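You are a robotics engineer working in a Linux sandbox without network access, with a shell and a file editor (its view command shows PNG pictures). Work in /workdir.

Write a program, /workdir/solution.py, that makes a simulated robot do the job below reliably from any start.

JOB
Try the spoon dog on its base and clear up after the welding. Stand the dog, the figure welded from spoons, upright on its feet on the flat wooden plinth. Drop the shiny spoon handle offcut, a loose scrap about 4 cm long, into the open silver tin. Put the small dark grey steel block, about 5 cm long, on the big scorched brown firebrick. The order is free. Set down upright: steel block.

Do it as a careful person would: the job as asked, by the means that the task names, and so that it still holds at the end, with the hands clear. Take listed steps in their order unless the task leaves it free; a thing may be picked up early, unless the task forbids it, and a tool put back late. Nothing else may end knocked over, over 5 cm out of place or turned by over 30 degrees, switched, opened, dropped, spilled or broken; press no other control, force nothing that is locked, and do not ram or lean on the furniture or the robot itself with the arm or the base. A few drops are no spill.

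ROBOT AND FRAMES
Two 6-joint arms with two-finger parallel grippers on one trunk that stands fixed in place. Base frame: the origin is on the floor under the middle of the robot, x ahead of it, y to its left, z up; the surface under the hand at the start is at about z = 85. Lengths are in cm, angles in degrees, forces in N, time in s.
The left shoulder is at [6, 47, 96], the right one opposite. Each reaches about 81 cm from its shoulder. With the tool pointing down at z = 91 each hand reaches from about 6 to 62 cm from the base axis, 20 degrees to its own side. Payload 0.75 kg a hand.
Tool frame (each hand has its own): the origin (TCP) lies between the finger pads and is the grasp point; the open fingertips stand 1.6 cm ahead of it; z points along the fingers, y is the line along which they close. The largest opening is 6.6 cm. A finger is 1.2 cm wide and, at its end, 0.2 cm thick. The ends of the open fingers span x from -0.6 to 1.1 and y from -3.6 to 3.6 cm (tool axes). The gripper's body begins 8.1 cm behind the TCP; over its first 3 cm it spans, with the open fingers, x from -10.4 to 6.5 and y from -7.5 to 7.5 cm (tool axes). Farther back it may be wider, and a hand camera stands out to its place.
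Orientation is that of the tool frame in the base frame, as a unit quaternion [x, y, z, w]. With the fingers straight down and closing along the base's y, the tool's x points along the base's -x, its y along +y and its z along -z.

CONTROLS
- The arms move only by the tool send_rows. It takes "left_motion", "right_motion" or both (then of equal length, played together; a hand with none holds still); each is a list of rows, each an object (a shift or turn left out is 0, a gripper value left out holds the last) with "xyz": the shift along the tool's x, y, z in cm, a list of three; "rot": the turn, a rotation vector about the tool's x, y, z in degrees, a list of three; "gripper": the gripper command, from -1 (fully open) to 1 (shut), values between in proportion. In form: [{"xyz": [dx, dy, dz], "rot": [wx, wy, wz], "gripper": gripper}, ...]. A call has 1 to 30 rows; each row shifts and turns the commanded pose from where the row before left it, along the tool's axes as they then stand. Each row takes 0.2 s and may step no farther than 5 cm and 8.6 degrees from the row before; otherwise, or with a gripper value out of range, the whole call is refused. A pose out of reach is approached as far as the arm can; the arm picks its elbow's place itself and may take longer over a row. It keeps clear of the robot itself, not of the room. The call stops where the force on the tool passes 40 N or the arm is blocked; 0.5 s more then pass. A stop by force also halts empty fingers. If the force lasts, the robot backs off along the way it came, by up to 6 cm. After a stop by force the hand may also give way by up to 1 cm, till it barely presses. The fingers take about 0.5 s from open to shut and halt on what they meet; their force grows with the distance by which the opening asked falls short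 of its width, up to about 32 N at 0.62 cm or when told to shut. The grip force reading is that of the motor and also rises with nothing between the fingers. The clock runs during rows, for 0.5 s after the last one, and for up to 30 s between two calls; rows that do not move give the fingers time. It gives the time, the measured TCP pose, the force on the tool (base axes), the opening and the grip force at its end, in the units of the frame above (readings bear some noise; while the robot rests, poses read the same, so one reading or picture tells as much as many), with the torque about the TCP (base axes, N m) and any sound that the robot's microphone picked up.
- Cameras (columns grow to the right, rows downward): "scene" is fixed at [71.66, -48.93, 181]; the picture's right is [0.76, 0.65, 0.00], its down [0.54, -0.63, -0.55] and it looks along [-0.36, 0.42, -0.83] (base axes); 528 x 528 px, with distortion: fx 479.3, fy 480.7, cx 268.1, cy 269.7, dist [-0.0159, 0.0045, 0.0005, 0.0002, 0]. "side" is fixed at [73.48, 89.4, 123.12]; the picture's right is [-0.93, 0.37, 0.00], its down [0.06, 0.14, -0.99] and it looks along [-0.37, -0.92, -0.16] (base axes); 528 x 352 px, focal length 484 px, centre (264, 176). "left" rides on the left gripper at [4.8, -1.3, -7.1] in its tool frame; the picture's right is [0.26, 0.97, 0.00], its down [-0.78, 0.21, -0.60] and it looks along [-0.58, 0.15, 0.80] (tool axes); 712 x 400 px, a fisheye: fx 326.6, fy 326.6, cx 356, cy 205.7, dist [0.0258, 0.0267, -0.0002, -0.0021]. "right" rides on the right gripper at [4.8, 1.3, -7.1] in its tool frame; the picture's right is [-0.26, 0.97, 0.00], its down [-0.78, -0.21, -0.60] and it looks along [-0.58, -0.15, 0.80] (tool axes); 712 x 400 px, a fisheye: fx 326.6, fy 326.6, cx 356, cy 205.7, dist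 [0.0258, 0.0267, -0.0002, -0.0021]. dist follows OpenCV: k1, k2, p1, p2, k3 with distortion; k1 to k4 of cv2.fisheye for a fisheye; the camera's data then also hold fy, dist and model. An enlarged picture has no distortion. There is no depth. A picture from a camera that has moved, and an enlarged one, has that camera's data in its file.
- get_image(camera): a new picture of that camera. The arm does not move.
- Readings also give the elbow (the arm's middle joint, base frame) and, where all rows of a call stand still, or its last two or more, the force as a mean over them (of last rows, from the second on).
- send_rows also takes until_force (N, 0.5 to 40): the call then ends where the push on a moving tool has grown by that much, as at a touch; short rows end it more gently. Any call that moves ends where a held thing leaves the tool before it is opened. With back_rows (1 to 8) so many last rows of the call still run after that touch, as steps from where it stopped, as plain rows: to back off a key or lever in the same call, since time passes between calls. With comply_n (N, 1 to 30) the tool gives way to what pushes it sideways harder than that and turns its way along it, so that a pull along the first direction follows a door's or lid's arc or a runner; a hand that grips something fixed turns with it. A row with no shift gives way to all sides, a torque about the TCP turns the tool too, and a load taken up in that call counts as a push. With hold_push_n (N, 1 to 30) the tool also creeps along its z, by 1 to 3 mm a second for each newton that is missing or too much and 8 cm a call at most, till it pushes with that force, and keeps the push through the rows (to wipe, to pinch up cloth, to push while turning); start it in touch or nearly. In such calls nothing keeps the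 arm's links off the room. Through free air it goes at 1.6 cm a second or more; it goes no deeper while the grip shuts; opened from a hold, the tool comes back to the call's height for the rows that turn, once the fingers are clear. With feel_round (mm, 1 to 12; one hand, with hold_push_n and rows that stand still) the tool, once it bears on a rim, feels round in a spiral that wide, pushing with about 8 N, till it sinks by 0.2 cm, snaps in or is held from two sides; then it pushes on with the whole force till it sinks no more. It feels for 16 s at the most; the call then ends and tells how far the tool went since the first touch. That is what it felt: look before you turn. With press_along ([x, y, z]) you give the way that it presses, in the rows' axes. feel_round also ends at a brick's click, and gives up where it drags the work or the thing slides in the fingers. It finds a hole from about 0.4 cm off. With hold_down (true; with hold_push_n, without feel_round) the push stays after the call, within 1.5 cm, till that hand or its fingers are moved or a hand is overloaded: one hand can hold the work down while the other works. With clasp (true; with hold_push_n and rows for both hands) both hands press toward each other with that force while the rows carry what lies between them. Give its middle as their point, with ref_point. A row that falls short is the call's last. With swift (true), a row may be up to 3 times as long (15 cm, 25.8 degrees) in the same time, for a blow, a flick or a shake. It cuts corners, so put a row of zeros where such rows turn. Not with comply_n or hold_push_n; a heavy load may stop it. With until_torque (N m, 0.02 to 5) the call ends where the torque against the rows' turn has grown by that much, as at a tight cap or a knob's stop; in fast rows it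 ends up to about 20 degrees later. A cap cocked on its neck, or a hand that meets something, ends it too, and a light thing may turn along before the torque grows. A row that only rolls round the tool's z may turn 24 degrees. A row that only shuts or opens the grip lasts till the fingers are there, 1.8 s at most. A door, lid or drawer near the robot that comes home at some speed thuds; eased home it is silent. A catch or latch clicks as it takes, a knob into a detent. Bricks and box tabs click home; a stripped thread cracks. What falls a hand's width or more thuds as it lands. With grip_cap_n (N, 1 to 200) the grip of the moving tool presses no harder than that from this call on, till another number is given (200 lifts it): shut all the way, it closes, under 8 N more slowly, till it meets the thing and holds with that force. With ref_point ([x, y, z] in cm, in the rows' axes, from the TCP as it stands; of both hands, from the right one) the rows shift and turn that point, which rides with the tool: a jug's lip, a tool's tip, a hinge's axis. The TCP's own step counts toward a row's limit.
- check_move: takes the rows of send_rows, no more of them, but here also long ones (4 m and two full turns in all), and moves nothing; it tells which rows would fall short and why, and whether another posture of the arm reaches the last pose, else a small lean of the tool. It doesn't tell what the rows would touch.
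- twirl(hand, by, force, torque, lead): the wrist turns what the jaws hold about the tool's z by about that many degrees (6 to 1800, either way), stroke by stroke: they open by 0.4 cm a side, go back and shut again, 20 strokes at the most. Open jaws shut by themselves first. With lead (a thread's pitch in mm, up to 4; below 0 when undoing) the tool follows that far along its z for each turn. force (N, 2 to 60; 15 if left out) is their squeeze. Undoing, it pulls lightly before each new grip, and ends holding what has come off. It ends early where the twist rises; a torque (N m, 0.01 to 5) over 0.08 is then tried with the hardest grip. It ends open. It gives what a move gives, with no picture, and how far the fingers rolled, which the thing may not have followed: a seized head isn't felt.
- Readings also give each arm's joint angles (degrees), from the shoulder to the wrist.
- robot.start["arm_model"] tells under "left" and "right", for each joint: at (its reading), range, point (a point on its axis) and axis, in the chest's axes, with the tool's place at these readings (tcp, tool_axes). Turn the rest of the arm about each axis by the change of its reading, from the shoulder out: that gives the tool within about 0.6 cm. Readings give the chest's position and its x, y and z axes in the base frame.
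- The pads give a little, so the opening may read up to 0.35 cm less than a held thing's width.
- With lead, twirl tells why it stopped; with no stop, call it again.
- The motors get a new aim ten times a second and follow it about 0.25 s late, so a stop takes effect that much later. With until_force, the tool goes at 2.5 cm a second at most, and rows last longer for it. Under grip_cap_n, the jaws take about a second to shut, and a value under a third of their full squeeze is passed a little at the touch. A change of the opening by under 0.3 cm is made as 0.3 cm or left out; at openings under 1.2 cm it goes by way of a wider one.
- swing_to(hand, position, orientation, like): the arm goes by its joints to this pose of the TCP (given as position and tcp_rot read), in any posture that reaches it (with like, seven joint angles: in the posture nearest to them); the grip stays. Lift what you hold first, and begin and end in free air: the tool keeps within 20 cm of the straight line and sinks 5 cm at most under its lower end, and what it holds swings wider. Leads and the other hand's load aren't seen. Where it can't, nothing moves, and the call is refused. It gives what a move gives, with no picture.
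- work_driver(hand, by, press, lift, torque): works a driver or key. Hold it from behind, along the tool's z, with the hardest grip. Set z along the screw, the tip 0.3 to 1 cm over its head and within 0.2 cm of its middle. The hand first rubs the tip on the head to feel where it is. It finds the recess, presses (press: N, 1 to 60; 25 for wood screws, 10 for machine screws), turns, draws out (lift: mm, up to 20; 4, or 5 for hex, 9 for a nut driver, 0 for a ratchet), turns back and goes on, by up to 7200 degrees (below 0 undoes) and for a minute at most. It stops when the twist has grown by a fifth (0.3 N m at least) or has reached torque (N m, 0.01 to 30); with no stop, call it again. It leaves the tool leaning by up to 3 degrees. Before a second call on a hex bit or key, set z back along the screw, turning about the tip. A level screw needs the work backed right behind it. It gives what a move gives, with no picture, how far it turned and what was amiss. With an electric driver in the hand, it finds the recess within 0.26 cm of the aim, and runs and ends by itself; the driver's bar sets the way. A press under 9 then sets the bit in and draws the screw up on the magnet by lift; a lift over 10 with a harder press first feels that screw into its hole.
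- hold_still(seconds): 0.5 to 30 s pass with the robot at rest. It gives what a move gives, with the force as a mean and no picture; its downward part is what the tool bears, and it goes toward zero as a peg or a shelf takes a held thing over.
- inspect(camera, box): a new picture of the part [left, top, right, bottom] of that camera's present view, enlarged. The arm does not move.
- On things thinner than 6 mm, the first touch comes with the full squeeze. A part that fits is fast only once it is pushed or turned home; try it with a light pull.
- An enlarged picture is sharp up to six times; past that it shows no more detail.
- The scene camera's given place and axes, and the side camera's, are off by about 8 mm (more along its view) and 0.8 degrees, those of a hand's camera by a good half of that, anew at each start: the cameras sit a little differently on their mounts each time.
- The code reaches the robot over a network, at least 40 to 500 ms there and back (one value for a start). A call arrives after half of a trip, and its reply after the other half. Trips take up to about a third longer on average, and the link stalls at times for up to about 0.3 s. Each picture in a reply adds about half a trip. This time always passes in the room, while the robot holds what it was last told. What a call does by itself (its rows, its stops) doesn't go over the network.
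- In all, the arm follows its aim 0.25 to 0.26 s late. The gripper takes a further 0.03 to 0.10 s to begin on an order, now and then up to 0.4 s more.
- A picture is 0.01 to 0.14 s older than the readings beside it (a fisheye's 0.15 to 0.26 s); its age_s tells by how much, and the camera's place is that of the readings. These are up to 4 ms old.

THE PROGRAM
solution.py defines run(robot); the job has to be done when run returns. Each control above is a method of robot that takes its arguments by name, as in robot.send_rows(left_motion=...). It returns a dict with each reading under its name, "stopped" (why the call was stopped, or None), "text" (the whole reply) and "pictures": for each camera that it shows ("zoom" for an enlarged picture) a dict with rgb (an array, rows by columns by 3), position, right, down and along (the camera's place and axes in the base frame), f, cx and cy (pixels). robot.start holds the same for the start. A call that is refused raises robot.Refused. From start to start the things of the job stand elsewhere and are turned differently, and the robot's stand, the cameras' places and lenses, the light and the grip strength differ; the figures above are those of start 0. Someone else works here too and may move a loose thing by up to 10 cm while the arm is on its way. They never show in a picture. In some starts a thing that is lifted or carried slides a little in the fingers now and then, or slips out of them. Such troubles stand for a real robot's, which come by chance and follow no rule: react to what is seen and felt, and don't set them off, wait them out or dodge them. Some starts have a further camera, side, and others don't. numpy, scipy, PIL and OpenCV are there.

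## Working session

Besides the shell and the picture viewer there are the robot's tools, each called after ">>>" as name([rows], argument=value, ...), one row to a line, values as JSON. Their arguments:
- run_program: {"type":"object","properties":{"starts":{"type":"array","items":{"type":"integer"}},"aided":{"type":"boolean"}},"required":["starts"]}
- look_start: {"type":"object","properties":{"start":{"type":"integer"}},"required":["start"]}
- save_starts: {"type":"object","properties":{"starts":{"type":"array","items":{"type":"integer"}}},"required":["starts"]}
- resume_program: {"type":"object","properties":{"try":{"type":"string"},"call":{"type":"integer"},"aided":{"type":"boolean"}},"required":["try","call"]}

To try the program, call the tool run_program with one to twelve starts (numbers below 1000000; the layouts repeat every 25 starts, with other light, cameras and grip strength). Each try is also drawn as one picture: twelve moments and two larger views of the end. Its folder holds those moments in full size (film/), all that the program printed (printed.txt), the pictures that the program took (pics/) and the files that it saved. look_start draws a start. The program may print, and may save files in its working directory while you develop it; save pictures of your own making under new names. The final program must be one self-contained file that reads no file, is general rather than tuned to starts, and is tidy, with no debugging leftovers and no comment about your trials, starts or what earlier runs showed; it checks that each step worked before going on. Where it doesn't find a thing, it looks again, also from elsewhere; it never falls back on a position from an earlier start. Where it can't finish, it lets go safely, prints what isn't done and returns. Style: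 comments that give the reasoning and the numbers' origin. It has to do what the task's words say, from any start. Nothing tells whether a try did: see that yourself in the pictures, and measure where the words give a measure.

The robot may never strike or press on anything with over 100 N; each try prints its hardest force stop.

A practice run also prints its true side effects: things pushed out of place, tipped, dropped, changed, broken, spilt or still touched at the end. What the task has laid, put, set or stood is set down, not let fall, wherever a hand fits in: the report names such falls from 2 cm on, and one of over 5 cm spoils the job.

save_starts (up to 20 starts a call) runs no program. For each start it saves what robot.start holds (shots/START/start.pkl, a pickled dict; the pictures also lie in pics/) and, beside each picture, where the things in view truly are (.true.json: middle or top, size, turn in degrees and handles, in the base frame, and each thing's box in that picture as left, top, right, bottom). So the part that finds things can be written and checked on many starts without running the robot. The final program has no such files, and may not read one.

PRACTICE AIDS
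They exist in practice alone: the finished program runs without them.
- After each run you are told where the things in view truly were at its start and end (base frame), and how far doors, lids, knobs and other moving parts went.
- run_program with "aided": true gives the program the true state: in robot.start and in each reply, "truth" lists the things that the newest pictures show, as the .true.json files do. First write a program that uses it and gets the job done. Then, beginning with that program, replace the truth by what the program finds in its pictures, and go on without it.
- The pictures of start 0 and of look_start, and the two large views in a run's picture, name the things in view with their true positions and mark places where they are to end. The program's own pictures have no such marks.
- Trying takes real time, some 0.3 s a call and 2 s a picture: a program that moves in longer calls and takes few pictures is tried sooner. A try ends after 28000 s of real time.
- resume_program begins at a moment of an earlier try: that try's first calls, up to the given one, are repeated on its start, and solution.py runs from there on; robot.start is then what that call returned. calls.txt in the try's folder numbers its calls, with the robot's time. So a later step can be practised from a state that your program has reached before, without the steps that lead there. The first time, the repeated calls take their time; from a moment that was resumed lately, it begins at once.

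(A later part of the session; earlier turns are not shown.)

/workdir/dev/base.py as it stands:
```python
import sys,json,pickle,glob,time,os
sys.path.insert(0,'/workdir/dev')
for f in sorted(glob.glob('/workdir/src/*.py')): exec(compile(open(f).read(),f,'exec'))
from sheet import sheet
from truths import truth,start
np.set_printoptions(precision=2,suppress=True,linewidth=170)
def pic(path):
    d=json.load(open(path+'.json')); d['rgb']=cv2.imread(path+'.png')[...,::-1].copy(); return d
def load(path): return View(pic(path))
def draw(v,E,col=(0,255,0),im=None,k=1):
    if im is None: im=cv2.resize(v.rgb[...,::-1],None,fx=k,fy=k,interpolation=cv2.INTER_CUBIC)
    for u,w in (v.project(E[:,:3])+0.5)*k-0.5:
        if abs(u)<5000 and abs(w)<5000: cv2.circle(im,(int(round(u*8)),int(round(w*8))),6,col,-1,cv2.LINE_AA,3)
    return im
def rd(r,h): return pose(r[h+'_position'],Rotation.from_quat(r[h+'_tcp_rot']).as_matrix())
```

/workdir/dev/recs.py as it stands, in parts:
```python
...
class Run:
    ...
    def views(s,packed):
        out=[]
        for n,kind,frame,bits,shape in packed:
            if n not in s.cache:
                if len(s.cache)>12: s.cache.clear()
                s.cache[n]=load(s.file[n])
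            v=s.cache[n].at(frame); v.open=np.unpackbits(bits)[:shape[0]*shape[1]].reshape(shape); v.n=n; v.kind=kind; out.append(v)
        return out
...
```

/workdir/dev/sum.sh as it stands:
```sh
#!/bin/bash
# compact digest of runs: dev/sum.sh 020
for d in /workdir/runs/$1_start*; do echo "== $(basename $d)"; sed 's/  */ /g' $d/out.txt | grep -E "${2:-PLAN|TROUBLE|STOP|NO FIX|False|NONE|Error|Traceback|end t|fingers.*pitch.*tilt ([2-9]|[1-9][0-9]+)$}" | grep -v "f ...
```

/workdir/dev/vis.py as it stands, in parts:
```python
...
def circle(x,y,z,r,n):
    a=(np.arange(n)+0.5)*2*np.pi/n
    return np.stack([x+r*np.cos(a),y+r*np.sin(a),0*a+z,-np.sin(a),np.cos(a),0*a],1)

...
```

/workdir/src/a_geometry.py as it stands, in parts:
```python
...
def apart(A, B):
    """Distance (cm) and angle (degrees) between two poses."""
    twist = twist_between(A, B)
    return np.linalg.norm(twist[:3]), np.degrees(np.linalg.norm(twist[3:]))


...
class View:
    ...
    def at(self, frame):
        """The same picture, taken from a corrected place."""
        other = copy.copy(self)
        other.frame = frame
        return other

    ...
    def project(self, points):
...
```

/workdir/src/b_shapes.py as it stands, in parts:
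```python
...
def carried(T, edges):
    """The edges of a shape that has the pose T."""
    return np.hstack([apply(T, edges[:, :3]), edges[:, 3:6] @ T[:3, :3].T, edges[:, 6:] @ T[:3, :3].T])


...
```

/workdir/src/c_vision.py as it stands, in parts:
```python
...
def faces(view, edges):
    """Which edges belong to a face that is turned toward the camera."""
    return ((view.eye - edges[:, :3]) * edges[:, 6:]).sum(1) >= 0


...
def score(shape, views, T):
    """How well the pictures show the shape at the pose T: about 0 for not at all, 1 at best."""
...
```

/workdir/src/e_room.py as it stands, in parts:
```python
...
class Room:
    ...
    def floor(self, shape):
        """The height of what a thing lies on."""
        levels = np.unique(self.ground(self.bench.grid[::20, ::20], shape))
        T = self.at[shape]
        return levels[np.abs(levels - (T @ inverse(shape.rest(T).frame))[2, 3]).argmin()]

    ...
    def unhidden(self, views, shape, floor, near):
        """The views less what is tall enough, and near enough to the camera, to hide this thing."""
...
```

```bash
cd /workdir && cat dev/q7.py && cat dev/recs.py && cat dev/log.py && dev/sum.sh 038_start244 "." 200 70
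```

```text
# draw the fitted shape on both views of seek/fingers records: q7.py SHAPE run:call ...
from recs import *
ims=[]; shape=eval(sys.argv[1]); S=int(os.environ.get('S',420))
for spec in sys.argv[2:]:
    d,n=spec.split(':'); run=Run(d)
    r=[r for r in run.rec if r[0] in('seek','fingers') and r[1]==shape.name and max(p[0] for p in r[2])==int(n)][0]
    T=r[5] if r[0]=='fingers' else (r[5].get(shape.name) if r[7] else run.true(shape,r[6]))
    views=run.views(r[2]); views=[v for v in views if v.shows(v.project(apply(T,shape.body))).mean()>.2]
    for v in views[-int(os.environ.get('N',2)):]:
        im=v.rgb[...,::-1].copy(); im[v.open==0]=(im[v.open==0]*.7+np.array([0,0,50])).astype(np.uint8)
        E=carried(T,shape.edges); E=E[faces(v,E)]; uv=v.project(E[:,:3]); u=uv.clip(0,v.open.shape[::-1]); c=(u.min(0)+u.max(0))/2; rad=max(30,np.ptp(u,axis=0).max()*(1.5 if shape.small else .55)); k=S/(2*rad)
        M=np.array([[k,0,S/2-k*c[0]],[0,k,S/2-k*c[1]]]); im=cv2.warpAffine(im,M,(S,S),flags=cv2.INTER_CUBIC)
        for u in uv@M[:,:2].T+M[:,2]: cv2.circle(im,tuple(u.astype(int)),1,(0,255,0),-1)
        cv2.putText(im,f'{spec[4:]} {score(shape,[v],T):.2f}',(4,16),0,.5,(0,255,255),1); ims.append(im)
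C=int(os.environ.get('C',3))
while len(ims)%C: ims.append(ims[0]*0)
cv2.imwrite('../view/a.png',np.vstack([np.hstack(ims[i:i+C]) for i in range(0,len(ims),C)]))
from base import *
SH={s.name:s for s in (DOG,BLOCK,OFFCUT,PLINTH,BRICK,TIN)}
OFFS={DOG:180,BLOCK:90,OFFCUT:180,PLINTH:0,BRICK:90,TIN:0}
class Run:
    def __init__(s,d):
        s.d=d if d.startswith('/') else '/workdir/runs/'+d
        s.rec=pickle.load(open(s.d+'/rec.pkl','rb'))
        calls=[int(l.split()[0]) for l in open(s.d+'/calls.txt') if l.split()[-1] in('get_image','inspect')]
        files=sorted(f[:-4] for f in glob.glob(s.d+'/pics/*.png') if not os.path.basename(f).startswith('000'))
        files.sort(key=lambda f:int(os.path.basename(f).split('_')[0]))
        s.file=dict(zip(calls,files)); s.cache={}
        p=[r for r in s.rec if r[0]=='plate'][-1]; s.plate,s.W=p[1],p[2]
    def views(s,packed):
        out=[]
        for n,kind,frame,bits,shape in packed:
            if n not in s.cache:
                if len(s.cache)>12: s.cache.clear()
                s.cache[n]=load(s.file[n])
            v=s.cache[n].at(frame); v.open=np.unpackbits(bits)[:shape[0]*shape[1]].reshape(shape); v.n=n; v.kind=kind; out.append(v)
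        return out
    def room(s,at):
        r=Room.__new__(Room); r.upset=None; r.bench=s.__dict__.setdefault('bench',Bench(s.plate)); r.at={SH[k]:T for k,T in at.items()}; return r
    def true(s,shape,t):
        c=apply(s.W,t['centre']); h={DOG:9.2,BLOCK:1.2,OFFCUT:.5,PLINTH:1.25,BRICK:1.45,TIN:5.75}[shape]
        return pose(c-h*Z,turn(Z,t['yaw']+OFFS[shape]+heading(s.W)))


# ---- dev logging
import pickle, time, traceback, sys
np.set_printoptions(precision=2,suppress=True,linewidth=200)
_run=run
NAMES={DOG:('spoon dog',180),BLOCK:('steel block',90),OFFCUT:('spoon handle offcut',180),PLINTH:('wooden plinth',0),BRICK:('scorched firebrick',90),TIN:('quench tin',0)}
class Spy:
    def __init__(s,robot): s.r=robot; s.start=robot.start; s.Refused=robot.Refused; s.n=0; s.truth={t['name']:t for t in robot.start.get('truth',[])}; s.t=0
    def __getattr__(s,name):
        def call(**k):
            r=getattr(s.r,name)(**k); s.n+=1; s.t=r.get('t',s.t)
            for t in r.get('truth') or []: s.truth[t['name']]=t
            for p in (r.get('pictures') or {}).values(): p['n']=s.n
            if r.get('stopped') or 'out of reach' in r['text']: L('   STOP',[l[:150] for l in r['text'].split('\n') if 'reach' in l], r.get('stopped'))
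            snd=[l for l in r['text'].split('\n') if 'sound' in l.lower() or 'heard' in l.lower() or 'thud' in l.lower()]
            if snd: L('   SOUND',snd,[k for k in r if 'sound' in k])
            return r
        return call
def L(*a): print(f'[{SPY.n}]',*a,file=OUT,flush=True)
def wrap(cls,name,after):
    f=getattr(cls,name)
    def g(*a,**k):
        r=f(*a,**k); after(r,*a,**k); return r
    setattr(cls,name,g)
def run(robot):
    global SPY,OUT
    SPY=Spy(robot); OUT=open('out.txt','w'); rec=[]; W=[np.eye(4)]
    def tr(shape):
        t=SPY.truth.get(NAMES[shape][0])
        return '' if not t else f"| true {apply(W[0],t['centre'])} yaw {(t['yaw']+NAMES[shape][1]+heading(W[0])+180)%360-180:.0f} tilt {t['tilt']}"
    def vi(r,v,p): v.n=p.get('n',0); v.kind='zoom' if not p.get('model') else 'hand'
    wrap(View,'__init__',vi)
    def pack(views): return [(v.n,v.kind,v.frame,np.packbits(v.open),v.open.shape) for v in views]
    def plate(r,room,views):
        L('plate',[round(m[0],2) for m in room.debug[:2]])
        if r and 'welding plate' in SPY.truth:
            W[0]=room.bench.plate@inverse(pose(np.array(SPY.truth['welding plate']['centre'])+Z))
        rec.append(('plate',room.bench and room.bench.plate,W[0]))
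    wrap(Room,'find_plate',plate)
    def seek(r,room,shape,views,near=None,*a,**k):
        m=room.debug; m=[(x[0],room.at[shape]) for x in m if np.allclose(facing(shape,x[1],room.at[shape]),room.at[shape]) or np.allclose(x[1],room.at[shape])]+m if r else m; T=m[0][1] if m else np.eye(4)
        other=max([s for s,U in m if np.linalg.norm((U-T)[:3,3])>1.5],default=0)
        moved=near is None or np.linalg.norm((T-near)[:3,3])>0.6
        if moved or not r or shape in FOCUS: L('  seek',shape.name,bool(r),round(m[0][0],2) if m else None,'2nd',round(other,2),T[:3,3],round(heading(T)),f'lean {lean(T):.0f}' if lean(T)>3 else '',tr(shape))
        rec.append(('seek',shape.name,pack(views),near,k.get('floors'),{s.name:T for s,T in room.at.items()},SPY.truth.get(NAMES[shape][0]),bool(r),m[:1]))
    FOCUS=[]
    wrap(Room,'seek',seek)
    def look(r,arm,bench):
        g,f=arm.debug; e=twist_between(g,f[0]) if f else None
        (not f or np.abs(e[:3]).max()>.25) and L(' look',arm.side,tuple(map(int,getattr(bench,'debug',(0,0)))),*((e[:3],np.degrees(e[3:]).round(1)) if f else ('NO FIX',)))
    wrap(Arm,'look',look)
    wrap(Arm,'place',lambda r,arm,v,loc:isinstance(loc,partial) and L(' by dog',twist_between(arm.debug[0],arm.debug[1][0])[:3] if arm.debug[1] else 'NO DOG FIX'))
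    wrap(Arm,'move',lambda r,arm,T,*a,**k:L(' move',r,'left',(inverse(arm.tool)@T)[:3,3],round(apart(arm.tool,T)[1],1)))
    wrap(Arm,'press',lambda r,arm,T,f:L(' press left',twist_between(arm.tool,T)[:3],'behind',(arm.read-arm.bearing)[:3,3],'gap',arm.gap,arm.reply[arm.side+'_force']))
    wrap(Arm,'relax',lambda r,arm:L(' relax',arm.tool[:3,3],arm.reply[arm.side+'_force']))
    wrap(Arm,'open_to',lambda r,arm,g:L(' open',arm.tool[:3,3]))
    wrap(Arm,'shut',lambda r,arm:L(' shut gap',arm.gap,arm.squeeze))
    wrap(Room,'travel',lambda r,room,arm,B,*a,**k:L('travel',arm.side,r,B[:3,3].round(),room.debug,'left',round(apart(arm.tool,B)[0],1),'gap',arm.gap))
    def inf(r,job,arm,shape,views):
        sc,before=job.debug; T=job.room.at[shape]; d=twist_between(np.eye(4),inverse(before)@T)
        L('  in fingers',round(sc,2),*((T[:3,3],'pitch',round(pitch(T),1),'roll',round(np.degrees(np.arcsin(T[2,1])),1),'chg',d[:3],np.degrees(d[3:]).round(1)) if r else ('NONE',)),tr(shape))
        rec.append(('fingers',shape.name,pack(views),arm.tool,before,T,SPY.truth.get(NAMES[shape][0])))
    wrap(Job,'in_fingers',inf)
    def leg(r,pl):
        R=r.hold.grip[:3,:3]; FOCUS[:]=[pl.shape]
        L('PLAN',pl.shape.name,r.arm.side,f'dir{np.degrees(np.arctan2(R[1,2],R[0,2])):.0f} cam{"head" if R[0,0]>0 else "tail"} dip{-np.degrees(np.arcsin(R[2,2])):.0f}' if abs(R[2,1])>.8 else f'az{np.degrees(np.arctan2(-R[0,1],R[1,1])):.0f} roll{np.degrees(np.arcsin(R[2,1])):.0f} tilt{np.degrees(np.arctan2(-R[2,0],-R[2,2])):.0f}',f'cost {pl.debug:.1f}','last' if r.last else 'RELAY',r.target[:3,3])
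    wrap(Planner,'leg',leg)
    wrap(Job,'order',lambda r,job:L('ORDER',[s.name for s in r]))
    wrap(Trouble,'__init__',lambda r,t,*a:L('TROUBLE',t))
    try: _run(SPY)
    except Exception: L(traceback.format_exc()); raise
    finally: pickle.dump(rec,open('rec.pkl','wb')); L('end t',SPY.t); OUT.close()
== 038_start244_start*sed: can't read /workdir/runs/038_start244_start*/out.txt: No such file or directory
```

```bash
cd /workdir && cat src/d_arm.py && cat src/c_vision.py
```

```text
# ---------------------------------------------------------------------- arms
# Link lengths and the elbow's set-off are those of robot.start["arm_model"].

UPPER_ARM, FOREARM, HAND, SET_OFF = 30.58, 30.0, 20.0, 11.23
FULL_GAP = 6.6
TOOL_AXES = np.column_stack([-Z, Y, X])  # the tool's axes in those of the last link
DOWN = np.column_stack([-X, Y, -Z])


def forward(shoulder, q):
    """Tool pose, and a point on and the axis of each joint, at the angles q (degrees)."""
    swing = turn(Z, q[0])
    elbow = shoulder + swing @ turn(Y, q[1] + SET_OFF) @ Z * UPPER_ARM
    fore = swing @ turn(Y, q[1] + q[2] - 90)
    wrist = elbow + fore[:, 0] * FOREARM
    rolled = fore @ turn(X, q[3])
    last = rolled @ turn(Y, q[4]) @ turn(X, q[5])
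    points = np.array([shoulder, shoulder, elbow, wrist, wrist, wrist])
    axes = np.array([Z, swing[:, 1], swing[:, 1], fore[:, 0], rolled[:, 1], last[:, 0]])
    return pose(wrist + last[:, 0] * HAND, last @ TOOL_AXES), points, axes


def joint_angles(shoulder, T):
    """The elbow-up posture for a tool pose, or for many; out of reach, the arm is left straight."""
    d = T[..., :3, 3] - HAND * T[..., :3, 2] - shoulder
    span = np.linalg.norm(d, axis=-1)
    upper, fore = (np.arccos(np.clip((a * a + span * span - b * b) / (2 * a * span), -1, 1))
                   for a, b in ((UPPER_ARM, FOREARM), (FOREARM, UPPER_ARM)))
    swing, lean = np.arctan2(d[..., 1], d[..., 0]), np.arccos(d[..., 2] / span)
    side = np.stack([-np.sin(swing), np.cos(swing), 0 * swing], -1)
    ahead = np.sin(lean + fore)[..., None] * np.cross(side, Z) + np.cos(lean + fore)[..., None] * Z
    M = np.stack([ahead, side, np.cross(ahead, side)], -2) @ T[..., :3, :3] @ TOOL_AXES.T
    q = [swing, lean - upper, upper + fore, np.arctan2(M[..., 1, 0], -M[..., 2, 0]),
         np.arccos(M[..., 0, 0].clip(-1, 1)), np.arctan2(M[..., 0, 1], M[..., 0, 2])]
    return np.degrees(np.stack(q, -1)) + [0, -SET_OFF, SET_OFF, 0, 0, 0]


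def joint_twists(shoulder, q):
    """Columns: the tool's twist per radian of each joint."""
    T, points, axes = forward(shoulder, q)
    return np.hstack([np.cross(axes, T[:3, 3] - points), axes]).T


def pointing(azimuth, tilt):
    """Tool axes: fingers down, swung out toward the azimuth by tilt, closing level."""
    return turn(Z, azimuth) @ turn(Y, -tilt) @ DOWN


class Arm:
    """One arm, moved in the room's frame.

    The tool lies off its readings much as if each joint were read a few degrees wrong.
    Each hand picture that matches the bench measures that error; the offsets of the
    joints, and of the arm's foot in the room, are fitted to those measurements, with most
    weight on the ones made in a like posture.
    """

    OFFSETS = np.r_[np.radians([1.5, 2, 2, 3, 3, 3]), 1.8, 1.8, 0.4]  # their likely size
    # The joints' ranges less 7 degrees or more. Under 32 degrees the elbow is nearly straight, and
    # under 15 the wrist's two rolls line up and would have to spin.
    LOWEST, HIGHEST = np.array([(-115, 115), (-70, 62), (32, 160), (-160, 160), (15, 119), (-166, 166)]).T
    # Degrees by which each joint stays behind its order, fitted to small moves to and fro and
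    # cut by a tenth against overshoot. The shoulder's share, and its sag, grow per cm of reach.
    STICK = np.array([0.1, 0.23, 0.34, 0.12, 0.2, 0.15])
    STICK_MORE, SAG = np.outer([0.0145, 0.033], np.eye(6)[1])

    def __init__(self, robot, side):
        self.robot, self.side, self.sign = robot, side, 1 if side == "left" else -1
        self.shoulder = np.array([6.0, 47.0 * self.sign, 96.0])
        self.foot, self.bias = self.shoulder, np.zeros(6)  # the shoulder in the room's frame; the joints' offsets
        self.home = pose((24, 47 * self.sign, 114), DOWN)
        self.measured, self.located = [], False
        self.ways = np.zeros(6)  # the sense in which each joint last moved
        self.note(robot.start)
        self.order, self.bearing = self.read, None  # bearing: where the tool would be if nothing held it up
        self.mount = self.find_mount(View(robot.start["pictures"][side]))

    def note(self, reply):
        """Keep this arm's readings from a reply."""
        self.read = pose(reply[self.side + "_position"],
                         Rotation.from_quat(reply[self.side + "_tcp_rot"]).as_matrix())
        self.gap, self.squeeze = reply[self.side + "_finger_gap"], reply[self.side + "_grip_force"]

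    def find_mount(self, view):
        """The camera's pose in the tool frame. It sits up to 1 cm off; the fingers show how."""
        x, told = np.zeros(6), inverse(self.read) @ view.frame
        for reach, finest in ((1.0, 0.2), (0.4, 0.025)):
            x = fit_edges(lambda x: [(view.at(twisted(told, x)), finger_edges(self.gap))],
                          x, [0.4] * 3 + [0.008] * 3, reach, finest)
        return twisted(told, x)

    def error(self, read):
        """The twist from a read pose to the true one, its covariance, and the fitted offsets."""
        q = joint_angles(self.shoulder, read)
        H, b = np.diag(self.OFFSETS ** -2.0), np.zeros(9)
        for then, A, twist, doubt in self.measured:
            # Play and sag: a fifth of a degree a joint on the spot, more in other postures.
            loose = np.radians(0.2 + 0.012 * np.linalg.norm(q - then)) * A[:, :6]
            weighted = np.linalg.solve(doubt + loose @ loose.T + 1e-3 * A[:, 6:] @ A[:, 6:].T, A).T
            H, b = H + weighted @ A, b + weighted @ twist
        A, offsets = self.slopes(q), np.linalg.solve(H, b)
        return A @ offsets, A @ np.linalg.solve(H, A.T), offsets

    def slopes(self, q):
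        """The tool's twist for each of the nine offsets."""
        return np.hstack([joint_twists(self.shoulder, q), np.eye(6, 3)])

    @property
    def tool(self):
        """The tool's true pose, as far as it is known."""
        return twisted(self.read, self.error(self.read)[0])

    def reading_for(self, T):
        """What the arm reads when the tool truly has the pose T."""
        read = T
        for _ in range(3):
            read = twisted(T, -self.error(read)[0])
        return read

    def posture(self, T):
        return joint_angles(self.foot, T)

    def slack(self, T):
        """Degrees left to the nearest joint limit at the tool pose (or poses) T."""
        q = self.posture(T) - self.bias
        return np.minimum(q - self.LOWEST, self.HIGHEST - q).min(-1)

    def send(self, rows):
        """Play the rows. Two still rows at the end let the arm, 0.25 s late, come to rest."""
        rows = rows + [{}, {}]
        for first in range(0, len(rows), 30):
            reply = self.robot.send_rows(**{self.side + "_motion": rows[first:first + 30]})
            self.note(reply)
            self.reply = reply
            if reply["stopped"] or "out of reach" in reply["text"]:
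                return False
        return True

    def aim(self, q):
        """The pose to order so that the joints, moving their present ways, stop at the angles q."""
        reach = np.hypot(*(forward(self.shoulder, q)[1][3] - self.shoulder)[:2])
        return forward(self.shoulder, q + self.ways * (self.STICK + reach * self.STICK_MORE) - reach * self.SAG)[0]

    def steps(self, order):
        """The rows that take the ordered pose on to a new one, within a row's 5 cm and 8.6 degrees."""
        rows = []
        for step in line(self.order, order, 4.9, 8.4):
            twist, self.order = twist_between(np.eye(4), inverse(self.order) @ step), step
            rows.append({"xyz": twist[:3].tolist(), "rot": np.degrees(twist[3:]).tolist()})
        return rows

    def follow(self, poses, pace=3.0):
        """Move through the poses at pace cm a row. False if the arm was stopped.

        Rows are steps of the ordered pose. In free air that is ahead of the tool by what the
        joints stick and sag; while the tool bears on something it has to be remembered.
        """
        read, rows = self.bearing if self.bearing is not None else self.read, []
        q = joint_angles(self.shoulder, read)
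        self.order, self.bearing = self.aim(q), None
        for T in poses:
            for read in line(read, self.reading_for(T), pace, min(7.0, 2.5 * pace)):
                q, before = joint_angles(self.shoulder, read).clip(self.LOWEST - 6, self.HIGHEST + 6), q
                self.ways = np.clip(self.ways + (q - before) / 0.04, -1, 1)
                rows += self.steps(self.aim(q))
        return self.send(rows)

    def move(self, T, within=0.3, pace=2.0, tries=4):
        """Go straight to T, and on by what friction in the joints leaves over."""
        for _ in range(tries):
            if not self.follow([T], pace):
                return False
            distance, angle = apart(self.tool, T)
            if distance < within and angle < 8 * within:
                break
        return True

    def press(self, T, force):
        """Go to T, and sink on from there until the tool bears on something with that force.

        Friction swamps the force readings, but the soft joints are a spring: 14 N a cm at
        45 cm from the shoulder, stiffer nearer in. So the force shows as staying behind.
        """
        depth = max(0.3, force / 14 * (np.hypot(*(T[:3, 3] - self.foot)[:2]) / 45) ** 2)
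        for _ in range(3):
            self.follow([shifted(T, -depth * Z)], 0.15)
            self.bearing = self.reading_for(shifted(T, -depth * Z))
            short = self.tool[2, 3] - T[2, 3]
            if short > -0.25 * depth:
                break
            T = shifted(T, short * Z)

    def relax(self):
        """Stop pressing: order the pose that the tool has. Friction then keeps the joints still."""
        self.ways, self.bearing = np.zeros(6), None
        self.send(self.steps(self.aim(joint_angles(self.shoulder, self.read))))

    def open_to(self, gap):
        self.send([{"gripper": float(np.clip(1 - 2 * gap / FULL_GAP, -1, 1))}, {}])

    def shut(self):
        """Shut in one go, for orders in small steps leave the grip slack. False if a stop halted the fingers."""
        return self.send([{"gripper": 1}, {}])

    @property
    def holding(self):
        """Empty fingers shut to 0; the thinnest thing, the dog's back, leaves 0.2 cm."""
        return self.gap > 0.1 and self.squeeze > 8

    def look(self, bench):
        """A hand picture, placed in the room."""
        view = View(self.robot.get_image(camera=self.side)["pictures"][self.side]).at(self.mount)
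        view = view.without(finger_parts(self.gap), margin=5)
        rows, columns = np.indices(view.open.shape)
        view.open[np.hypot(columns - view.centre[0], rows - view.centre[1]) > 365] = 0  # the lens's dark corners
        return self.place(view, bench.locate)

    def place(self, view, locate):
        """Put a hand picture where locate finds that it was taken, and learn the arm's error from that."""
        twist, doubt, _ = self.error(self.read)
        tool = twisted(self.read, twist)
        found = locate(view, self.mount, tool, doubt + np.diag([0.4] * 3 + [0.02] * 3) ** 2)  # plus play
        self.located = found is not None
        self.debug = tool, found
        if found:
            tool, doubt = found
            q = joint_angles(self.shoulder, self.read)
            self.measured.append((q, self.slopes(q), twist_between(self.read, tool), doubt))
            offsets = self.error(self.read)[2]
            self.foot, self.bias = self.shoulder + offsets[6:], np.degrees(offsets[:6])
        return view.at(tool @ self.mount)


# -------------------------------------------------------------------- vision


def faces(view, edges):
    """Which edges belong to a face that is turned toward the camera."""
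    return ((view.eye - edges[:, :3]) * edges[:, 6:]).sum(1) >= 0


def fit_edges(scene, guess, spread, reach, finest=0.06):
    """Adjust the numbers x until the model edges lie on edges in the pictures.

    scene(x) gives pairs of a view and edges. The edge strength is sampled across each
    model edge, up to reach cm away, and a narrowing window picks what counts, so that
    glints and shadows pull little. spread says how far x may be from the guess.
    """
    guess, spread = np.asarray(guess, float), np.asarray(spread, float)
    x = guess.copy()
    for span in np.geomspace(reach, max(4 * finest, reach / 4), 3):
        across = np.linspace(-span, span, 41 if span < 0.6 else 61)
        nudged = [scene(x + 1e-3 * e) for e in np.eye(len(x))]
        slopes, strengths = [], []
        for k, (view, edges) in enumerate(scene(x)):
            uv = view.project(edges[:, :3])
            along = unit(view.project(edges[:, :3] + 0.01 * edges[:, 3:6]) - uv)
            normal = along[:, ::-1] * [-1, 1]
            per_cm = view.focal[0] / np.linalg.norm(edges[:, :3] - view.eye, axis=1)
            slopes.append(np.stack([((n[k][0].project(n[k][1][:, :3]) - uv) * normal).sum(1) / per_cm / 1e-3
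                                    for n in nudged], 1))
            spots = uv[:, None] + normal[:, None] * (across * per_cm[:, None])[..., None]
            step = sum(view.sample(view.tone, spots + (a * along + normal)[:, None])
                       - view.sample(view.tone, spots + (a * along - normal)[:, None]) for a in (-2, 0, 2))
            step = np.linalg.norm(step, axis=-1) / 3
            # A step of 0.12 (12 %) stands clear of grain and mottle; more adds little.
            strength = step ** 2 / (step ** 2 + 0.12 ** 2) * np.sqrt(step + 0.05)
            strengths.append(strength * view.shows(spots) * faces(view, edges)[:, None])
        J, strength, change = np.vstack(slopes), np.vstack(strengths), np.zeros(len(x))
        for width in np.geomspace(span / 2, max(finest, span / 8), 12):
            window = np.exp(-0.5 * ((across - (J @ change)[:, None]) / width) ** 2)
            pull = window * strength
            support = pull.sum(1) / window.sum(1).clip(1e-6)
            aim = (pull * across).sum(1) / pull.sum(1).clip(1e-9)
            weight = support / (support + 0.03) / (2 * width) ** 2
            change = np.linalg.solve(J.T @ (J * weight[:, None]) + np.diag(spread ** -2.0),
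                                     J.T @ (weight * aim) + (guess - x) / spread ** 2)
        x = x + change
    return x


def edge_field(tone, faint=0.12):
    """Edge strength (0 to 1) as a complex number at twice the angle of the edge's normal."""
    slope = cv2.Sobel(tone, cv2.CV_32F, 1, 0, scale=0.25) + 1j * cv2.Sobel(tone, cv2.CV_32F, 0, 1, scale=0.25)
    square = (slope * slope).sum(2)
    return (square / (np.abs(square) + faint ** 2)).astype(np.complex64)


def quality(name, tone):
    """How dark, how warm or how busy with edges a picture is at each pixel."""
    if name == "dark":
        return -tone[..., 0]
    if name == "warm":
        return np.ascontiguousarray(tone[..., 1])
    return cv2.GaussianBlur(np.abs(edge_field(tone, 0.25)), (0, 0), 1.5)


def search(shape, views, floor, spots, count):
    """The likeliest poses of a shape that stands at height floor, on one of the spots.

    The pictures are redrawn as seen from straight above at each height at which the
    shape has level edges; there every place and heading can be scored by shifting.
    The spots are points 1 cm apart.
    """
    cell, low = shape.cell, spots[:, :2].min(0) - 0.5
    pad = int((shape.radius + 3) / cell)
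    size = ((spots[:, :2].max(0) + 0.5 - low) / cell).astype(int) + 1
    xs, ys = (low[k] + cell * np.arange(-pad, size[k] + pad) for k in (0, 1))
    grid = np.stack(np.broadcast_arrays(xs, ys[:, None], floor), -1)

    near = cKDTree(spots[:, :2]).query(grid[..., :2], p=np.inf, distance_upper_bound=0.6)[0] < 1

    def from_above(z, measure):
        total, weight = 0, np.zeros(grid.shape[:2], np.float32)
        for view in views:
            uv = view.project(grid + z * Z)
            shown = cv2.erode(view.shows(uv).astype(np.uint8), np.ones((3, 3))) > 0
            if shown.any():
                values = measure(view.sample(view.tone, uv))
                if not np.iscomplexobj(values):  # each camera has its own brightness and cast
                    values = values - np.median(values[shown & near] if (shown & near).any() else values[shown])
                total, weight = total + values * shown, weight + shown
        return total / np.maximum(weight, 1)

    def gathered(fields, points):
        total = np.zeros(size[::-1], np.float32)
        for field, (i, j) in zip(fields, np.round(points[:, :2] / cell).astype(int) + pad):
            total += field[j:j + size[1], i:i + size[0]]
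        return total / len(points)

    # One map for each height and each of eight directions tells how well an edge would fit there.
    edges = shape.edges[np.abs(shape.edges[:, 5]) < 0.65]  # those within 40 degrees of level
    levels = np.round(edges[:, 2] / (2.5 * cell))
    responses = {}
    for level in set(levels):
        field = from_above(edges[levels == level, 2].mean(), edge_field)
        responses[level] = [cv2.GaussianBlur(-(field * np.exp(-1j * k * np.pi / 4)).real.astype(np.float32),
                                             (0, 0), 0.8) for k in range(8)]
    if shape.cue:
        name, contrast, lowest, _ = shape.cue
        # A solid covers its own footprint at every height; beside it, one height shows past it.
        cover = np.tanh(np.minimum(*(from_above(z, lambda tone: quality(name, tone))
                                     for z in (lowest, shape.height))) / contrast)
        inner, outer = (border(shape.footprint, 0, k * cell, 6 * cell) for k in (-3, 4))

    best, best_turn = np.full(size[::-1], -1.0), np.zeros(size[::-1])
    sight = views[-1].eye - spots.mean(0)
    for angle in np.arange(*shape.headings, np.degrees(2 * cell / shape.radius)):
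        T = pose(axes=turn(Z, angle))
        E = carried(T, edges)
        shown = E[:, 6:] @ sight >= 0
        ways = np.round(np.arctan2(E[:, 4], E[:, 3]) * 8 / np.pi).astype(int) % 8
        score = gathered([responses[level][k] for level, k in zip(levels[shown], ways[shown])], E[shown])
        if shape.cue:
            score += 0.7 * (gathered([cover] * len(inner), apply(T, inner))
                            - gathered([cover] * len(outer), apply(T, outer)))
        best_turn[score > best] = angle
        best = np.maximum(best, score)
    best[~near[pad:-pad, pad:-pad]] = -2
    found = []
    for _ in range(count):
        j, i = np.unravel_index(best.argmax(), best.shape)
        found.append(pose((low[0] + i * cell, low[1] + j * cell, floor), turn(Z, best_turn[j, i])))
        # The next has to lie elsewhere. The brick's long sides match again only 2 cm (6 cells) along.
        cv2.circle(best, (int(i), int(j)), 4 if shape is BRICK else 8, -2.0, -1)
    return found


def score(shape, views, T):
    """How well the pictures show the shape at the pose T: about 0 for not at all, 1 at best."""
    edges, total, seen = carried(T, shape.edges), 0.0, 0.0
    for view in views:
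        uv = view.project(edges[:, :3])
        shown = view.shows(uv) & faces(view, edges)
        if shown.sum() < 5:
            continue
        # The picture is judged at about the coarseness of the shape's own grid.
        per_cell = shape.cell * view.focal[0] / np.linalg.norm(T[:3, 3] - view.eye)
        shrink = 2 ** min(0, np.round(3 * np.log2(1.5 / per_cell)) / 3)
        if shrink not in view.shrunk:
            tone = cv2.resize(view.tone, None, fx=shrink, fy=shrink, interpolation=cv2.INTER_AREA)
            view.shrunk[shrink] = tone, edge_field(tone)[..., None].view(np.float32)
        tone, field = view.shrunk[shrink]

        def agreement(E):
            at = view.project(E[..., :3])
            along = unit(view.project(E[..., :3] + 0.01 * E[..., 3:6]) - at) @ [1, 1j]
            return -(view.sample(field, (at + 0.5) * shrink - 0.5) @ [1, 1j] * along.conj() ** 2).real

        value = agreement(edges)[shown].mean()
        if shape.cue:  # compare a rim just inside the outline with one just outside
            name, contrast, lowest, weight = shape.cue
            corners = shape.parts[0][shape.parts[0][:, 2] >= lowest]
            hull = cv2.convexHull(view.project(apply(T, corners)).astype(np.float32))[:, 0]
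            rims = [border(hull, 0, k * per_cell, 2 * per_cell)[:, :2] for k in (-2, 5)]
            rims = [rim[view.shows(rim)] for rim in rims]
            if all(len(rim) for rim in rims):
                on, off = (view.sample(quality(name, tone), (rim + 0.5) * shrink - 0.5) for rim in rims)
                value = (value + weight * np.tanh(2 * (on[:, None] - off) / contrast).mean()) / (1 + weight)
        if shape.small:  # an edge that runs on past the ends, by more than stains do (0.3), counts against it
            runs = np.array([carried(T, run) for run in shape.beyond])
            ends = (agreement(runs) * view.shows(view.project(runs[..., :3]))).mean(1).reshape(2, -1).max(1)
            value -= 0.5 * (ends - 0.3).clip(0).mean()
        share = shown.sum() / faces(view, edges).sum()
        total, seen = total + value * share, seen + share
    return total / max(seen, 0.7)  # what is mostly hidden cannot score in full


def settle(shape, views, T, spread=(1, 1, 0.03, 1e-3, 1e-3, 0.2), reach=None):
    """The pose near T that fits the pictures best; by default the thing stays level."""
    x = fit_edges(lambda x: [(view, carried(twisted(T, x), shape.edges)) for view in views],
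                  np.zeros(6), spread, reach or 3 * shape.cell)
    return twisted(T, x)


def locate_by(shape, T, view, mount, tool, doubt):
    """The tool's true pose and its covariance, from a shape that stands at T; or None."""
    edges, root = carried(T, shape.edges), np.linalg.cholesky(doubt)

    def camera(x):
        return view.at(twisted(tool, root @ x) @ mount)

    def merit(x):  # x counts in standard deviations; of two like fits the nearer one wins
        return score(shape, [camera(x)], T) - 0.003 * x @ x

    def fitted(x, reach):
        return fit_edges(lambda x: [(camera(x), edges)], x, np.ones(6), reach)

    guesses = sorted(np.random.default_rng(0).normal(size=(400, 6)), key=merit)[-8:] + [np.zeros(6)]
    x = fitted(max((fitted(guess, 1.0) for guess in guesses), key=merit), 0.5)
    if score(shape, [camera(x)], T) < 0.7 * shape.enough:
        return None
    return twisted(tool, root @ x), np.diag([0.15] * 3 + [0.02] * 3) ** 2  # as well as T itself is known


class Bench:
    """The welding plate and the bench round it, as a map of their stains and scratches.

    The fixed camera draws the map. Matching a hand picture with it tells where that
    hand really is, which the motors' readings do only to a centimetre and some degrees.
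    """

    CELL = 0.1

    def __init__(self, plate):
        self.plate = plate
        self.corners = apply(plate, PLATE.parts[0])
        self.rear = self.corners[:, 0].min() - 0.5  # the bench ends just behind the plate
        self.low = np.array([self.rear, plate[1, 3] - 55])
        xs, ys = (self.low[k] + np.arange(0, extent, self.CELL) for k, extent in enumerate((62, 110)))
        self.grid = np.stack(np.broadcast_arrays(xs, ys[:, None], 0.0), -1)
        self.grid[..., 2] = self.height(self.grid)
        self.marks = self.known = None

    def height(self, points):
        return np.where(depth_in(self.corners, points) > 0, PLATE_TOP, BENCH)

    def hooks(self, spots, rest):
        """Poses of a hooked rest all round those holes that lie among the spots."""
        holes = apply(self.plate, np.c_[HOLES, np.zeros(len(HOLES))])
        out = pose(1.2 * np.sign(rest.frame[2, 0]) * X)  # from the hole to the middle of what shows
        return [pose(hole, turn(Z, angle)) @ out for hole in holes for angle in range(0, 360, 15)
                if (np.linalg.norm(spots - hole, axis=1) < 1.5).any()]

    def texture(self, view, grid):
        """Marks between 1 and 6 mm in size as seen from above, and where they are seen."""
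        uv = view.project(grid)
        shown = view.shows(uv).astype(np.float32)
        grey = view.sample(view.tone, uv)[..., 0] * shown
        fine, coarse = (cv2.GaussianBlur(grey, (0, 0), s) / cv2.GaussianBlur(shown, (0, 0), s).clip(1e-3)
                        for s in (0.8, 6))
        return np.tanh((fine - coarse) / 0.12) * shown, shown

    def draw(self, views):
        marks, shown = np.sum([self.texture(view, self.grid) for view in views], 0)
        self.marks, self.known = marks / shown.clip(1), shown.clip(0, 1)

    def matches(self, view, half, reach):
        """Points of the map, the pixels at which the view shows them, and how alike they look."""
        h, r = int(half / self.CELL), int(reach / self.CELL)
        foot = ((view.eye[:2] - self.low) / self.CELL).astype(int)
        span = int(min(1.6 * (view.eye[2] - PLATE_TOP) + 8, 45) / self.CELL)  # beyond, the view is too flat
        window = tuple(slice(max(0, c - span), max(1, c + span)) for c in foot[::-1])
        grid, marks, known = self.grid[window], self.marks[window], self.known[window]
        seen, shown = (np.pad(a, r) for a in self.texture(view, grid))
        seen += np.random.default_rng(0).normal(0, 0.01, seen.shape).astype(np.float32)  # no flat patch may match
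        found = []
        for i in range(h, marks.shape[0] - h, h):
            for j in range(h, marks.shape[1] - h, h):
                patch = np.s_[i - h:i + h + 1, j - h:j + h + 1]
                area = np.s_[i - h:i + h + 2 * r + 1, j - h:j + h + 2 * r + 1]
                if known[patch].mean() < 0.75 or shown[area].mean() < 0.5:
                    continue
                m = cv2.matchTemplate(seen[area], marks[patch], cv2.TM_CCOEFF_NORMED)
                _, top, _, (u, v) = cv2.minMaxLoc(m)
                if top > 0.35 and 0 < u < 2 * r and 0 < v < 2 * r:  # a parabola puts the peak between cells
                    shift = [at - r + (b - a) / (4 * top - 2 * a - 2 * b + 1e-9)
                             for at, a, b in ((u, m[v, u - 1], m[v, u + 1]), (v, m[v - 1, u], m[v + 1, u]))]
                    found.append(np.r_[grid[i, j], grid[i, j] + np.r_[shift, 0] * self.CELL, top])
        found = np.array(found).reshape(-1, 7)
        return found[:, :3], view.project(found[:, 3:6]), found[:, 6]

    def locate(self, view, mount, tool, doubt):
        """The tool's true pose and its covariance, from a guess with covariance doubt; or None."""
        def camera(x):
            return view.at(twisted(tool, x) @ mount)

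        x, prior, dice = np.zeros(6), np.linalg.inv(doubt), np.random.default_rng(0)
        # From coarse to fine; at first as wide as four times the doubt, at the bench 25 cm away.
        wide = np.clip(4 * np.sqrt(doubt[0, 0] + doubt[1, 1] + 25 ** 2 * np.trace(doubt[3:, 3:])), 2, 7)
        for half, reach, slack in ((2.0, wide, 0.4), (1.6, 1.5, 0.2), (1.3, 0.6, 0.1)):
            points, pixels, alike = self.matches(camera(x), half, reach)
            if len(points) < 8:
                return None
            per_cm = view.focal[0] / np.linalg.norm(points - camera(x).eye, axis=1, keepdims=True)

            def misses(x):
                miss = (camera(x).project(points) - pixels) / per_cm
                return miss, np.stack([((camera(x + 1e-4 * e).project(points) - pixels) / per_cm - miss) / 1e-4
                                       for e in np.eye(6)], -1)

            if reach == wide:  # many matches are wrong at first: try threes, keep the one most agree with
                miss, J = misses(x)
                trials = []
                for _ in range(500):
                    three = dice.choice(len(points), 3, replace=False, p=alike ** 3 / (alike ** 3).sum())
                    A = J[three].reshape(6, 6) / 0.25
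                    trials.append(np.linalg.solve(A.T @ A + prior, -A.T @ miss[three].ravel() / 0.25))
                x = max(trials, key=lambda d: alike @ np.exp(-((miss + J @ d) ** 2).sum(1) / (2 * slack ** 2))
                        - 0.1 * d @ prior @ d)
            for _ in range(8):
                miss, J = misses(x)
                weight = (alike / (1 + (miss ** 2).sum(1) / slack ** 2) / slack) ** 2
                H = np.einsum("n,nai,naj->ij", weight, J, J) + prior
                x = x - np.linalg.solve(H, np.einsum("n,nai,na->i", weight, J, miss) + prior @ x)
        agreeing = (np.linalg.norm(miss, axis=1) < 1.5 * slack).sum()  # by chance, few come within 1.5 mm
        self.debug = agreeing, len(points)
        return (twisted(tool, x), np.linalg.inv(H)) if agreeing >= max(12, 0.4 * len(points)) else None
```

```bash
cd /workdir && head -70 runs/038_start244/out.txt | cut -c1-220; cd dev && python3 q7.py OFFCUT 038_start244:26 038_start244:22 038_start244:18 2>&1 | tail -3
```

```text
[8] plate [np.float64(0.81), np.float64(0.58)]
[8]   seek tin True 0.9 2nd 0.31 [ 72.2  -19.69  85.  ] -2  | true [ 72.26 -19.69  90.7 ] yaw -173 tilt 0
[8]   seek spoon dog True 0.55 2nd 0.21 [ 43.02 -11.45  87.  ] 29  | true [ 43.02 -11.4   96.2 ] yaw 28 tilt 0
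[8]   seek plinth True 0.96 2nd 0.66 [ 33.77 -30.65  87.  ] 5  | true [ 33.69 -30.64  88.2 ] yaw -175 tilt 0
[8]   seek firebrick True 0.73 2nd 0.48 [41.38  7.59 87.  ] 0  | true [41.44  7.61 88.5 ] yaw -0 tilt 0
[9] travel right True [ 22. -24. 113.] [25, 26] left 0.7 gap 6.59
[10]  look right (383, 471) [-1.    0.68  0.5 ] [ 3.6  4.4 -1.3]
[11] travel right True [ 24. -47. 114.] [26, 27] left 0.4 gap 6.59
[12] travel left True [ 21.   3. 113.] [50, 52] left 0.6 gap 6.59
[13]  look left (313, 430) [ 0.73  1.75 -0.24] [ 6.1 -2.7 -0.5]
[13]   seek steel block True 0.57 2nd 0.2 [ 26.44 -10.79  87.  ] 86  | true [ 26.22 -10.79  88.2 ] yaw -95 tilt 0
[13]   seek offcut True 0.55 2nd 0.3 [30.17 10.32 87.02] 70  | true [29.96 10.39 87.5 ] yaw 68 tilt 6
[13] ORDER ['offcut', 'spoon dog', 'steel block']
[13] PLAN offcut right az12 roll-15 tilt15 cost 13.5 last [ 71.38 -20.49 100.56]
[14]  open [ 24.07 -46.63 114.2 ]
[15] travel left True [ 24.  47. 114.] [48, 49] left 0.5 gap 6.59
[17] travel right True [28.  9. 96.] [68, 69, 67, 71] left 0.4 gap 2.22
[18]  look right (64, 73) [ 0.42 -0.14  0.27] [ 0.4  1.  -0.6]
[19]   seek offcut True 0.59 2nd 0.42 [30.16 10.37 87.02] 68  | true [29.96 10.39 87.5 ] yaw 68 tilt 6
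[20]  move True left [0.19 0.1  0.08] 0.2
[22]   seek offcut True 0.53 2nd 0.41 [30.17 10.39 87.03] 68  | true [29.96 10.39 87.5 ] yaw 68 tilt 6
[24]  move True left [ 0.07 -0.03  0.  ] 0.1
[25]  look right (48, 54) NO FIX
[26]   seek offcut True 0.48 2nd 0.56 [30.92  9.7  87.  ] 44  | true [29.96 10.39 87.5 ] yaw 68 tilt 6
[30]  move True left [-0.05 -0.34  0.34] 0.7
[32]   seek offcut False 0.41 2nd 0.4 [29.51  9.57 87.  ] 95  | true [30.36 10.28 87.5 ] yaw 61 tilt 6
[32] TROUBLE the offcut is not where it should be
[33]  open [30.67 10.31 89.44]
[36] travel right True [ 24. -47. 114.] [69, 68, 70, 72] left 0.1 gap 2.22
[42]   seek firebrick True 0.73 2nd 0.43 [41.65  6.84 87.  ] 4  | true [41.64  6.91 88.5 ] yaw 4 tilt 0
[42]   seek offcut True 0.63 2nd 0.57 [31.99  9.14 87.38] 57 lean 78 | true [31.26  9.48 87.5 ] yaw 60 tilt 78
[43] travel left True [ 21.   3. 113.] [50, 52] left 0.3 gap 6.59
[44]   seek offcut True 0.37 2nd 0.48 [31.9   9.15 87.28] 58 lean 77 | true [31.26  9.48 87.5 ] yaw 60 tilt 78
[44] PLAN offcut right dir64 camhead dip35 cost 15.9 last [ 71.15 -19.87 100.38]
[45]  open [ 23.73 -47.12 113.85]
[46] travel left True [ 24.  47. 114.] [50, 52] left 0.5 gap 6.59
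[48] travel right True [27.  9. 95.] [None, None, None, 75] left 0.2 gap 2.22
[50]   seek offcut True 0.61 2nd 0.48 [31.87  9.23 87.33] 59 lean 79 | true [31.26  9.48 87.5 ] yaw 60 tilt 78
[51]  move True left [-0.22  0.02  0.18] 0.4
[53]   seek offcut True 0.64 2nd 0.44 [31.89  9.18 87.29] 59 lean 78 | true [31.26  9.48 87.5 ] yaw 60 tilt 78
[56]  move True left [-0.07 -0.16 -0.02] 0.2
[58]   seek offcut True 0.6 2nd 0.36 [31.84  9.04 87.26] 57 lean 78 | true [31.26  9.48 87.5 ] yaw 60 tilt 78
[59]  shut gap 0.2 32.7
[61] travel right True [ 71. -20. 100.] [516, 543, 541, 506] left 0.6 gap 0.2
[62]  look right (156, 165) [-0.26 -0.27 -0.62] [-0.1  0.6 -0.1]
[63]   in fingers 0.45 [ 72.88 -20.19  98.18] pitch -27.8 roll -38.9 chg [ 0.16 -0.14 -0.87] [ 0.6 -5.5  1.8] | true [ 72.17 -19.49  98.5 ] yaw -6 tilt 121
[64] travel right True [ 71. -20. 100.] [26] left 0.2 gap 0.2
[66]   in fingers 0.46 [ 73.09 -19.92  99.24] pitch -29.1 roll -38.6 chg [-0.33  0.04 -0.07] [ 0.5 -1.3  1.3] | true [ 72.57 -19.2   99.7 ] yaw -6 tilt 121
[67]    SOUND ['heard: thud'] []
[67]  open [ 71.21 -19.93 100.47]
[69]   in fingers 0.51 [ 72.01 -19.19 100.04] pitch 1.0 roll -40.6 chg [-0.27 -0.02  1.51] [-2.1 40.4 -0.1] | true [ 69.06 -20.07  85.9 ] yaw 103 tilt 167
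[70]  open [ 71.34 -19.93 100.29]
[71]  open [ 71.33 -19.94 100.24]
[72] PLAN spoon dog right dir-70 camhead dip2 cost 2.4 last [ 32.63 -30.02  99.36]
[73]  open [ 66.22 -22.31 105.32]
[75] travel right True [ 37.  -7. 100.] [58, None, 56, 114] left 0.5 gap 3.59
[77]   seek spoon dog True 0.58 2nd 0.2 [ 43.07 -11.45  87.01] 28  | true [ 43.02 -11.4   96.2 ] yaw 28 tilt 0
[78]  move True left [-0.12  0.17 -0.01] 0.3
[80]   seek spoon dog True 0.58 2nd 0.1 [ 43.03 -11.47  87.  ] 28  | true [ 43.02 -11.4   96.2 ] yaw 28 tilt 0
[81]  move True left [0.1  0.02 0.09] 0.2
[83]   seek spoon dog True 0.59 2nd 0.08 [ 43.04 -11.47  87.01] 29  | true [ 43.02 -11.4   96.2 ] yaw 28 tilt 0
[84]  shut gap 0.2 33.0
[85] travel right True [ 32. -30. 102.] [49] left 0.3 gap 0.2
[86]  look right (128, 135) [ 0.08  0.   -0.32] [-0.4  0.2 -0.1]
[87]   in fingers 0.58 [ 35.54 -30.31  92.17] pitch -9.3 roll 0.9 chg [ 0.11  0.02 -0.07] [ 1.  -0.7 -0.3] | true [ 34.09 -30.54 101.2 ] yaw 5 tilt 8
[88]  move True left [ 0.08 -0.09 -0.12] 0.8
[89]  open [ 32.45 -30.1  100.8 ]
[91]   in fingers 0.61 [ 35.5  -30.69  90.26] pitch -6.7 roll -0.3 chg [ 0.03 -0.08 -0.26] [-0.8 -0.1 -1.5] | true [ 34.29 -30.64  99.5 ] yaw 3 tilt 5
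[95]   in fingers 0.64 [ 34.45 -30.7   89.4 ] pitch -0.7 roll 0.3 chg [0.1  0.04 0.22] [ 0.6 -0.7 -0.1] | true [ 34.39 -30.64  98.7 ] yaw 3 tilt 0
[96]  open [ 32.43 -30.16  98.91]
    r=[r for r in run.rec if r[0] in('seek','fingers') and r[1]==shape.name and max(p[0] for p in r[2])==int(n)][0]
      ~~~~~~~~~~~~~~~~~~~~~~~~~~~~~~~~~~~~~~~~~~~~~~~~~~~~~~~~~~~~~~~~~~~~~~~~~~~~~~~~~~~~~~~~~~~~~~~~~~~~~~~~~~^^^
IndexError: list index out of range
```

```bash
cd /workdir/dev && cat > q40.py <<'E'
# close-stage seeks of the offcut/block: score at the earlier pose vs the chosen one
from recs import *
ims=[]
run=Run(sys.argv[1]); shape=eval(sys.argv[2]); S=420
for r in run.rec:
    if r[0]=='seek' and r[1]==shape.name and r[3] is not None:
        n=max(p[0] for p in r[2])
        if n not in map(int,sys.argv[3:]): continue
        room=run.room(r[5]); room.at[shape]=r[3]; views=run.views(r[2])
        clear=room.unhidden(views,shape,room.floor(shape),r[3])
        T=r[5][shape.name]
        print(n,[v.kind for v in views],'near',[round(score(shape,[v],r[3]),2) for v in clear],round(score(shape,clear,r[3]),2),'chosen',[round(score(shape,[v],T),2) for v in clear],round(score(shape,clear,T),2),apart(T,r[3]))
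        for v in clear:
            im=v.rgb[...,::-1].copy(); im[v.open==0]=(im[v.open==0]*.7+np.array([0,0,50])).astype(np.uint8)
            uv=v.project(carried(r[3],shape.edges)[:,:3]); u=uv.clip(0,v.open.shape[::-1]); c=(u.min(0)+u.max(0))/2; rad=max(30,np.ptp(u,axis=0).max()*1.2); k=S/(2*rad)
            M=np.array([[k,0,S/2-k*c[0]],[0,k,S/2-k*c[1]]]); im=cv2.warpAffine(im,M,(S,S),flags=cv2.INTER_CUBIC)
            for U,col in((r[3],(0,255,0)),(T,(0,0,255))):
                E=carried(U,shape.edges); E=E[faces(v,E)]
                for u in v.project(E[:,:3])@M[:,:2].T+M[:,2]: cv2.circle(im,tuple(u.astype(int)),1,col,-1)
            cv2.putText(im,f'{n}',(4,16),0,.5,(0,255,255),1); ims.append(im)
C=4
while len(ims)%C: ims.append(ims[0]*0)
cv2.imwrite('../view/a.png',np.vstack([np.hstack(ims[i:i+C]) for i in range(0,len(ims),C)]))
E
python3 q40.py 038_start244 OFFCUT 18 19 21 22 25 26 31 32
```

```text
19 ['zoom', 'hand'] near [np.float64(0.78), np.float64(0.42)] 0.59 chosen [np.float64(0.79), np.float64(0.42)] 0.59 (np.float64(0.04853767949158456), np.float64(1.5615454856521311))
22 ['zoom', 'hand'] near [np.float64(0.72), np.float64(0.38)] 0.52 chosen [np.float64(0.72), np.float64(0.38)] 0.53 (np.float64(0.02456977312285542), np.float64(0.41996338390540405))
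26 ['zoom', 'hand'] near [np.float64(0.03), np.float64(0.3)] 0.29 chosen [0.0, np.float64(0.43)] 0.43 (np.float64(1.0138330199272194), np.float64(23.468019423139317))
32 ['zoom', 'hand'] near [np.float64(0.02), np.float64(0.15)] 0.14 chosen [np.float64(0.02), np.float64(0.15)] 0.14 (np.float64(0.0), np.float64(0.0))
```

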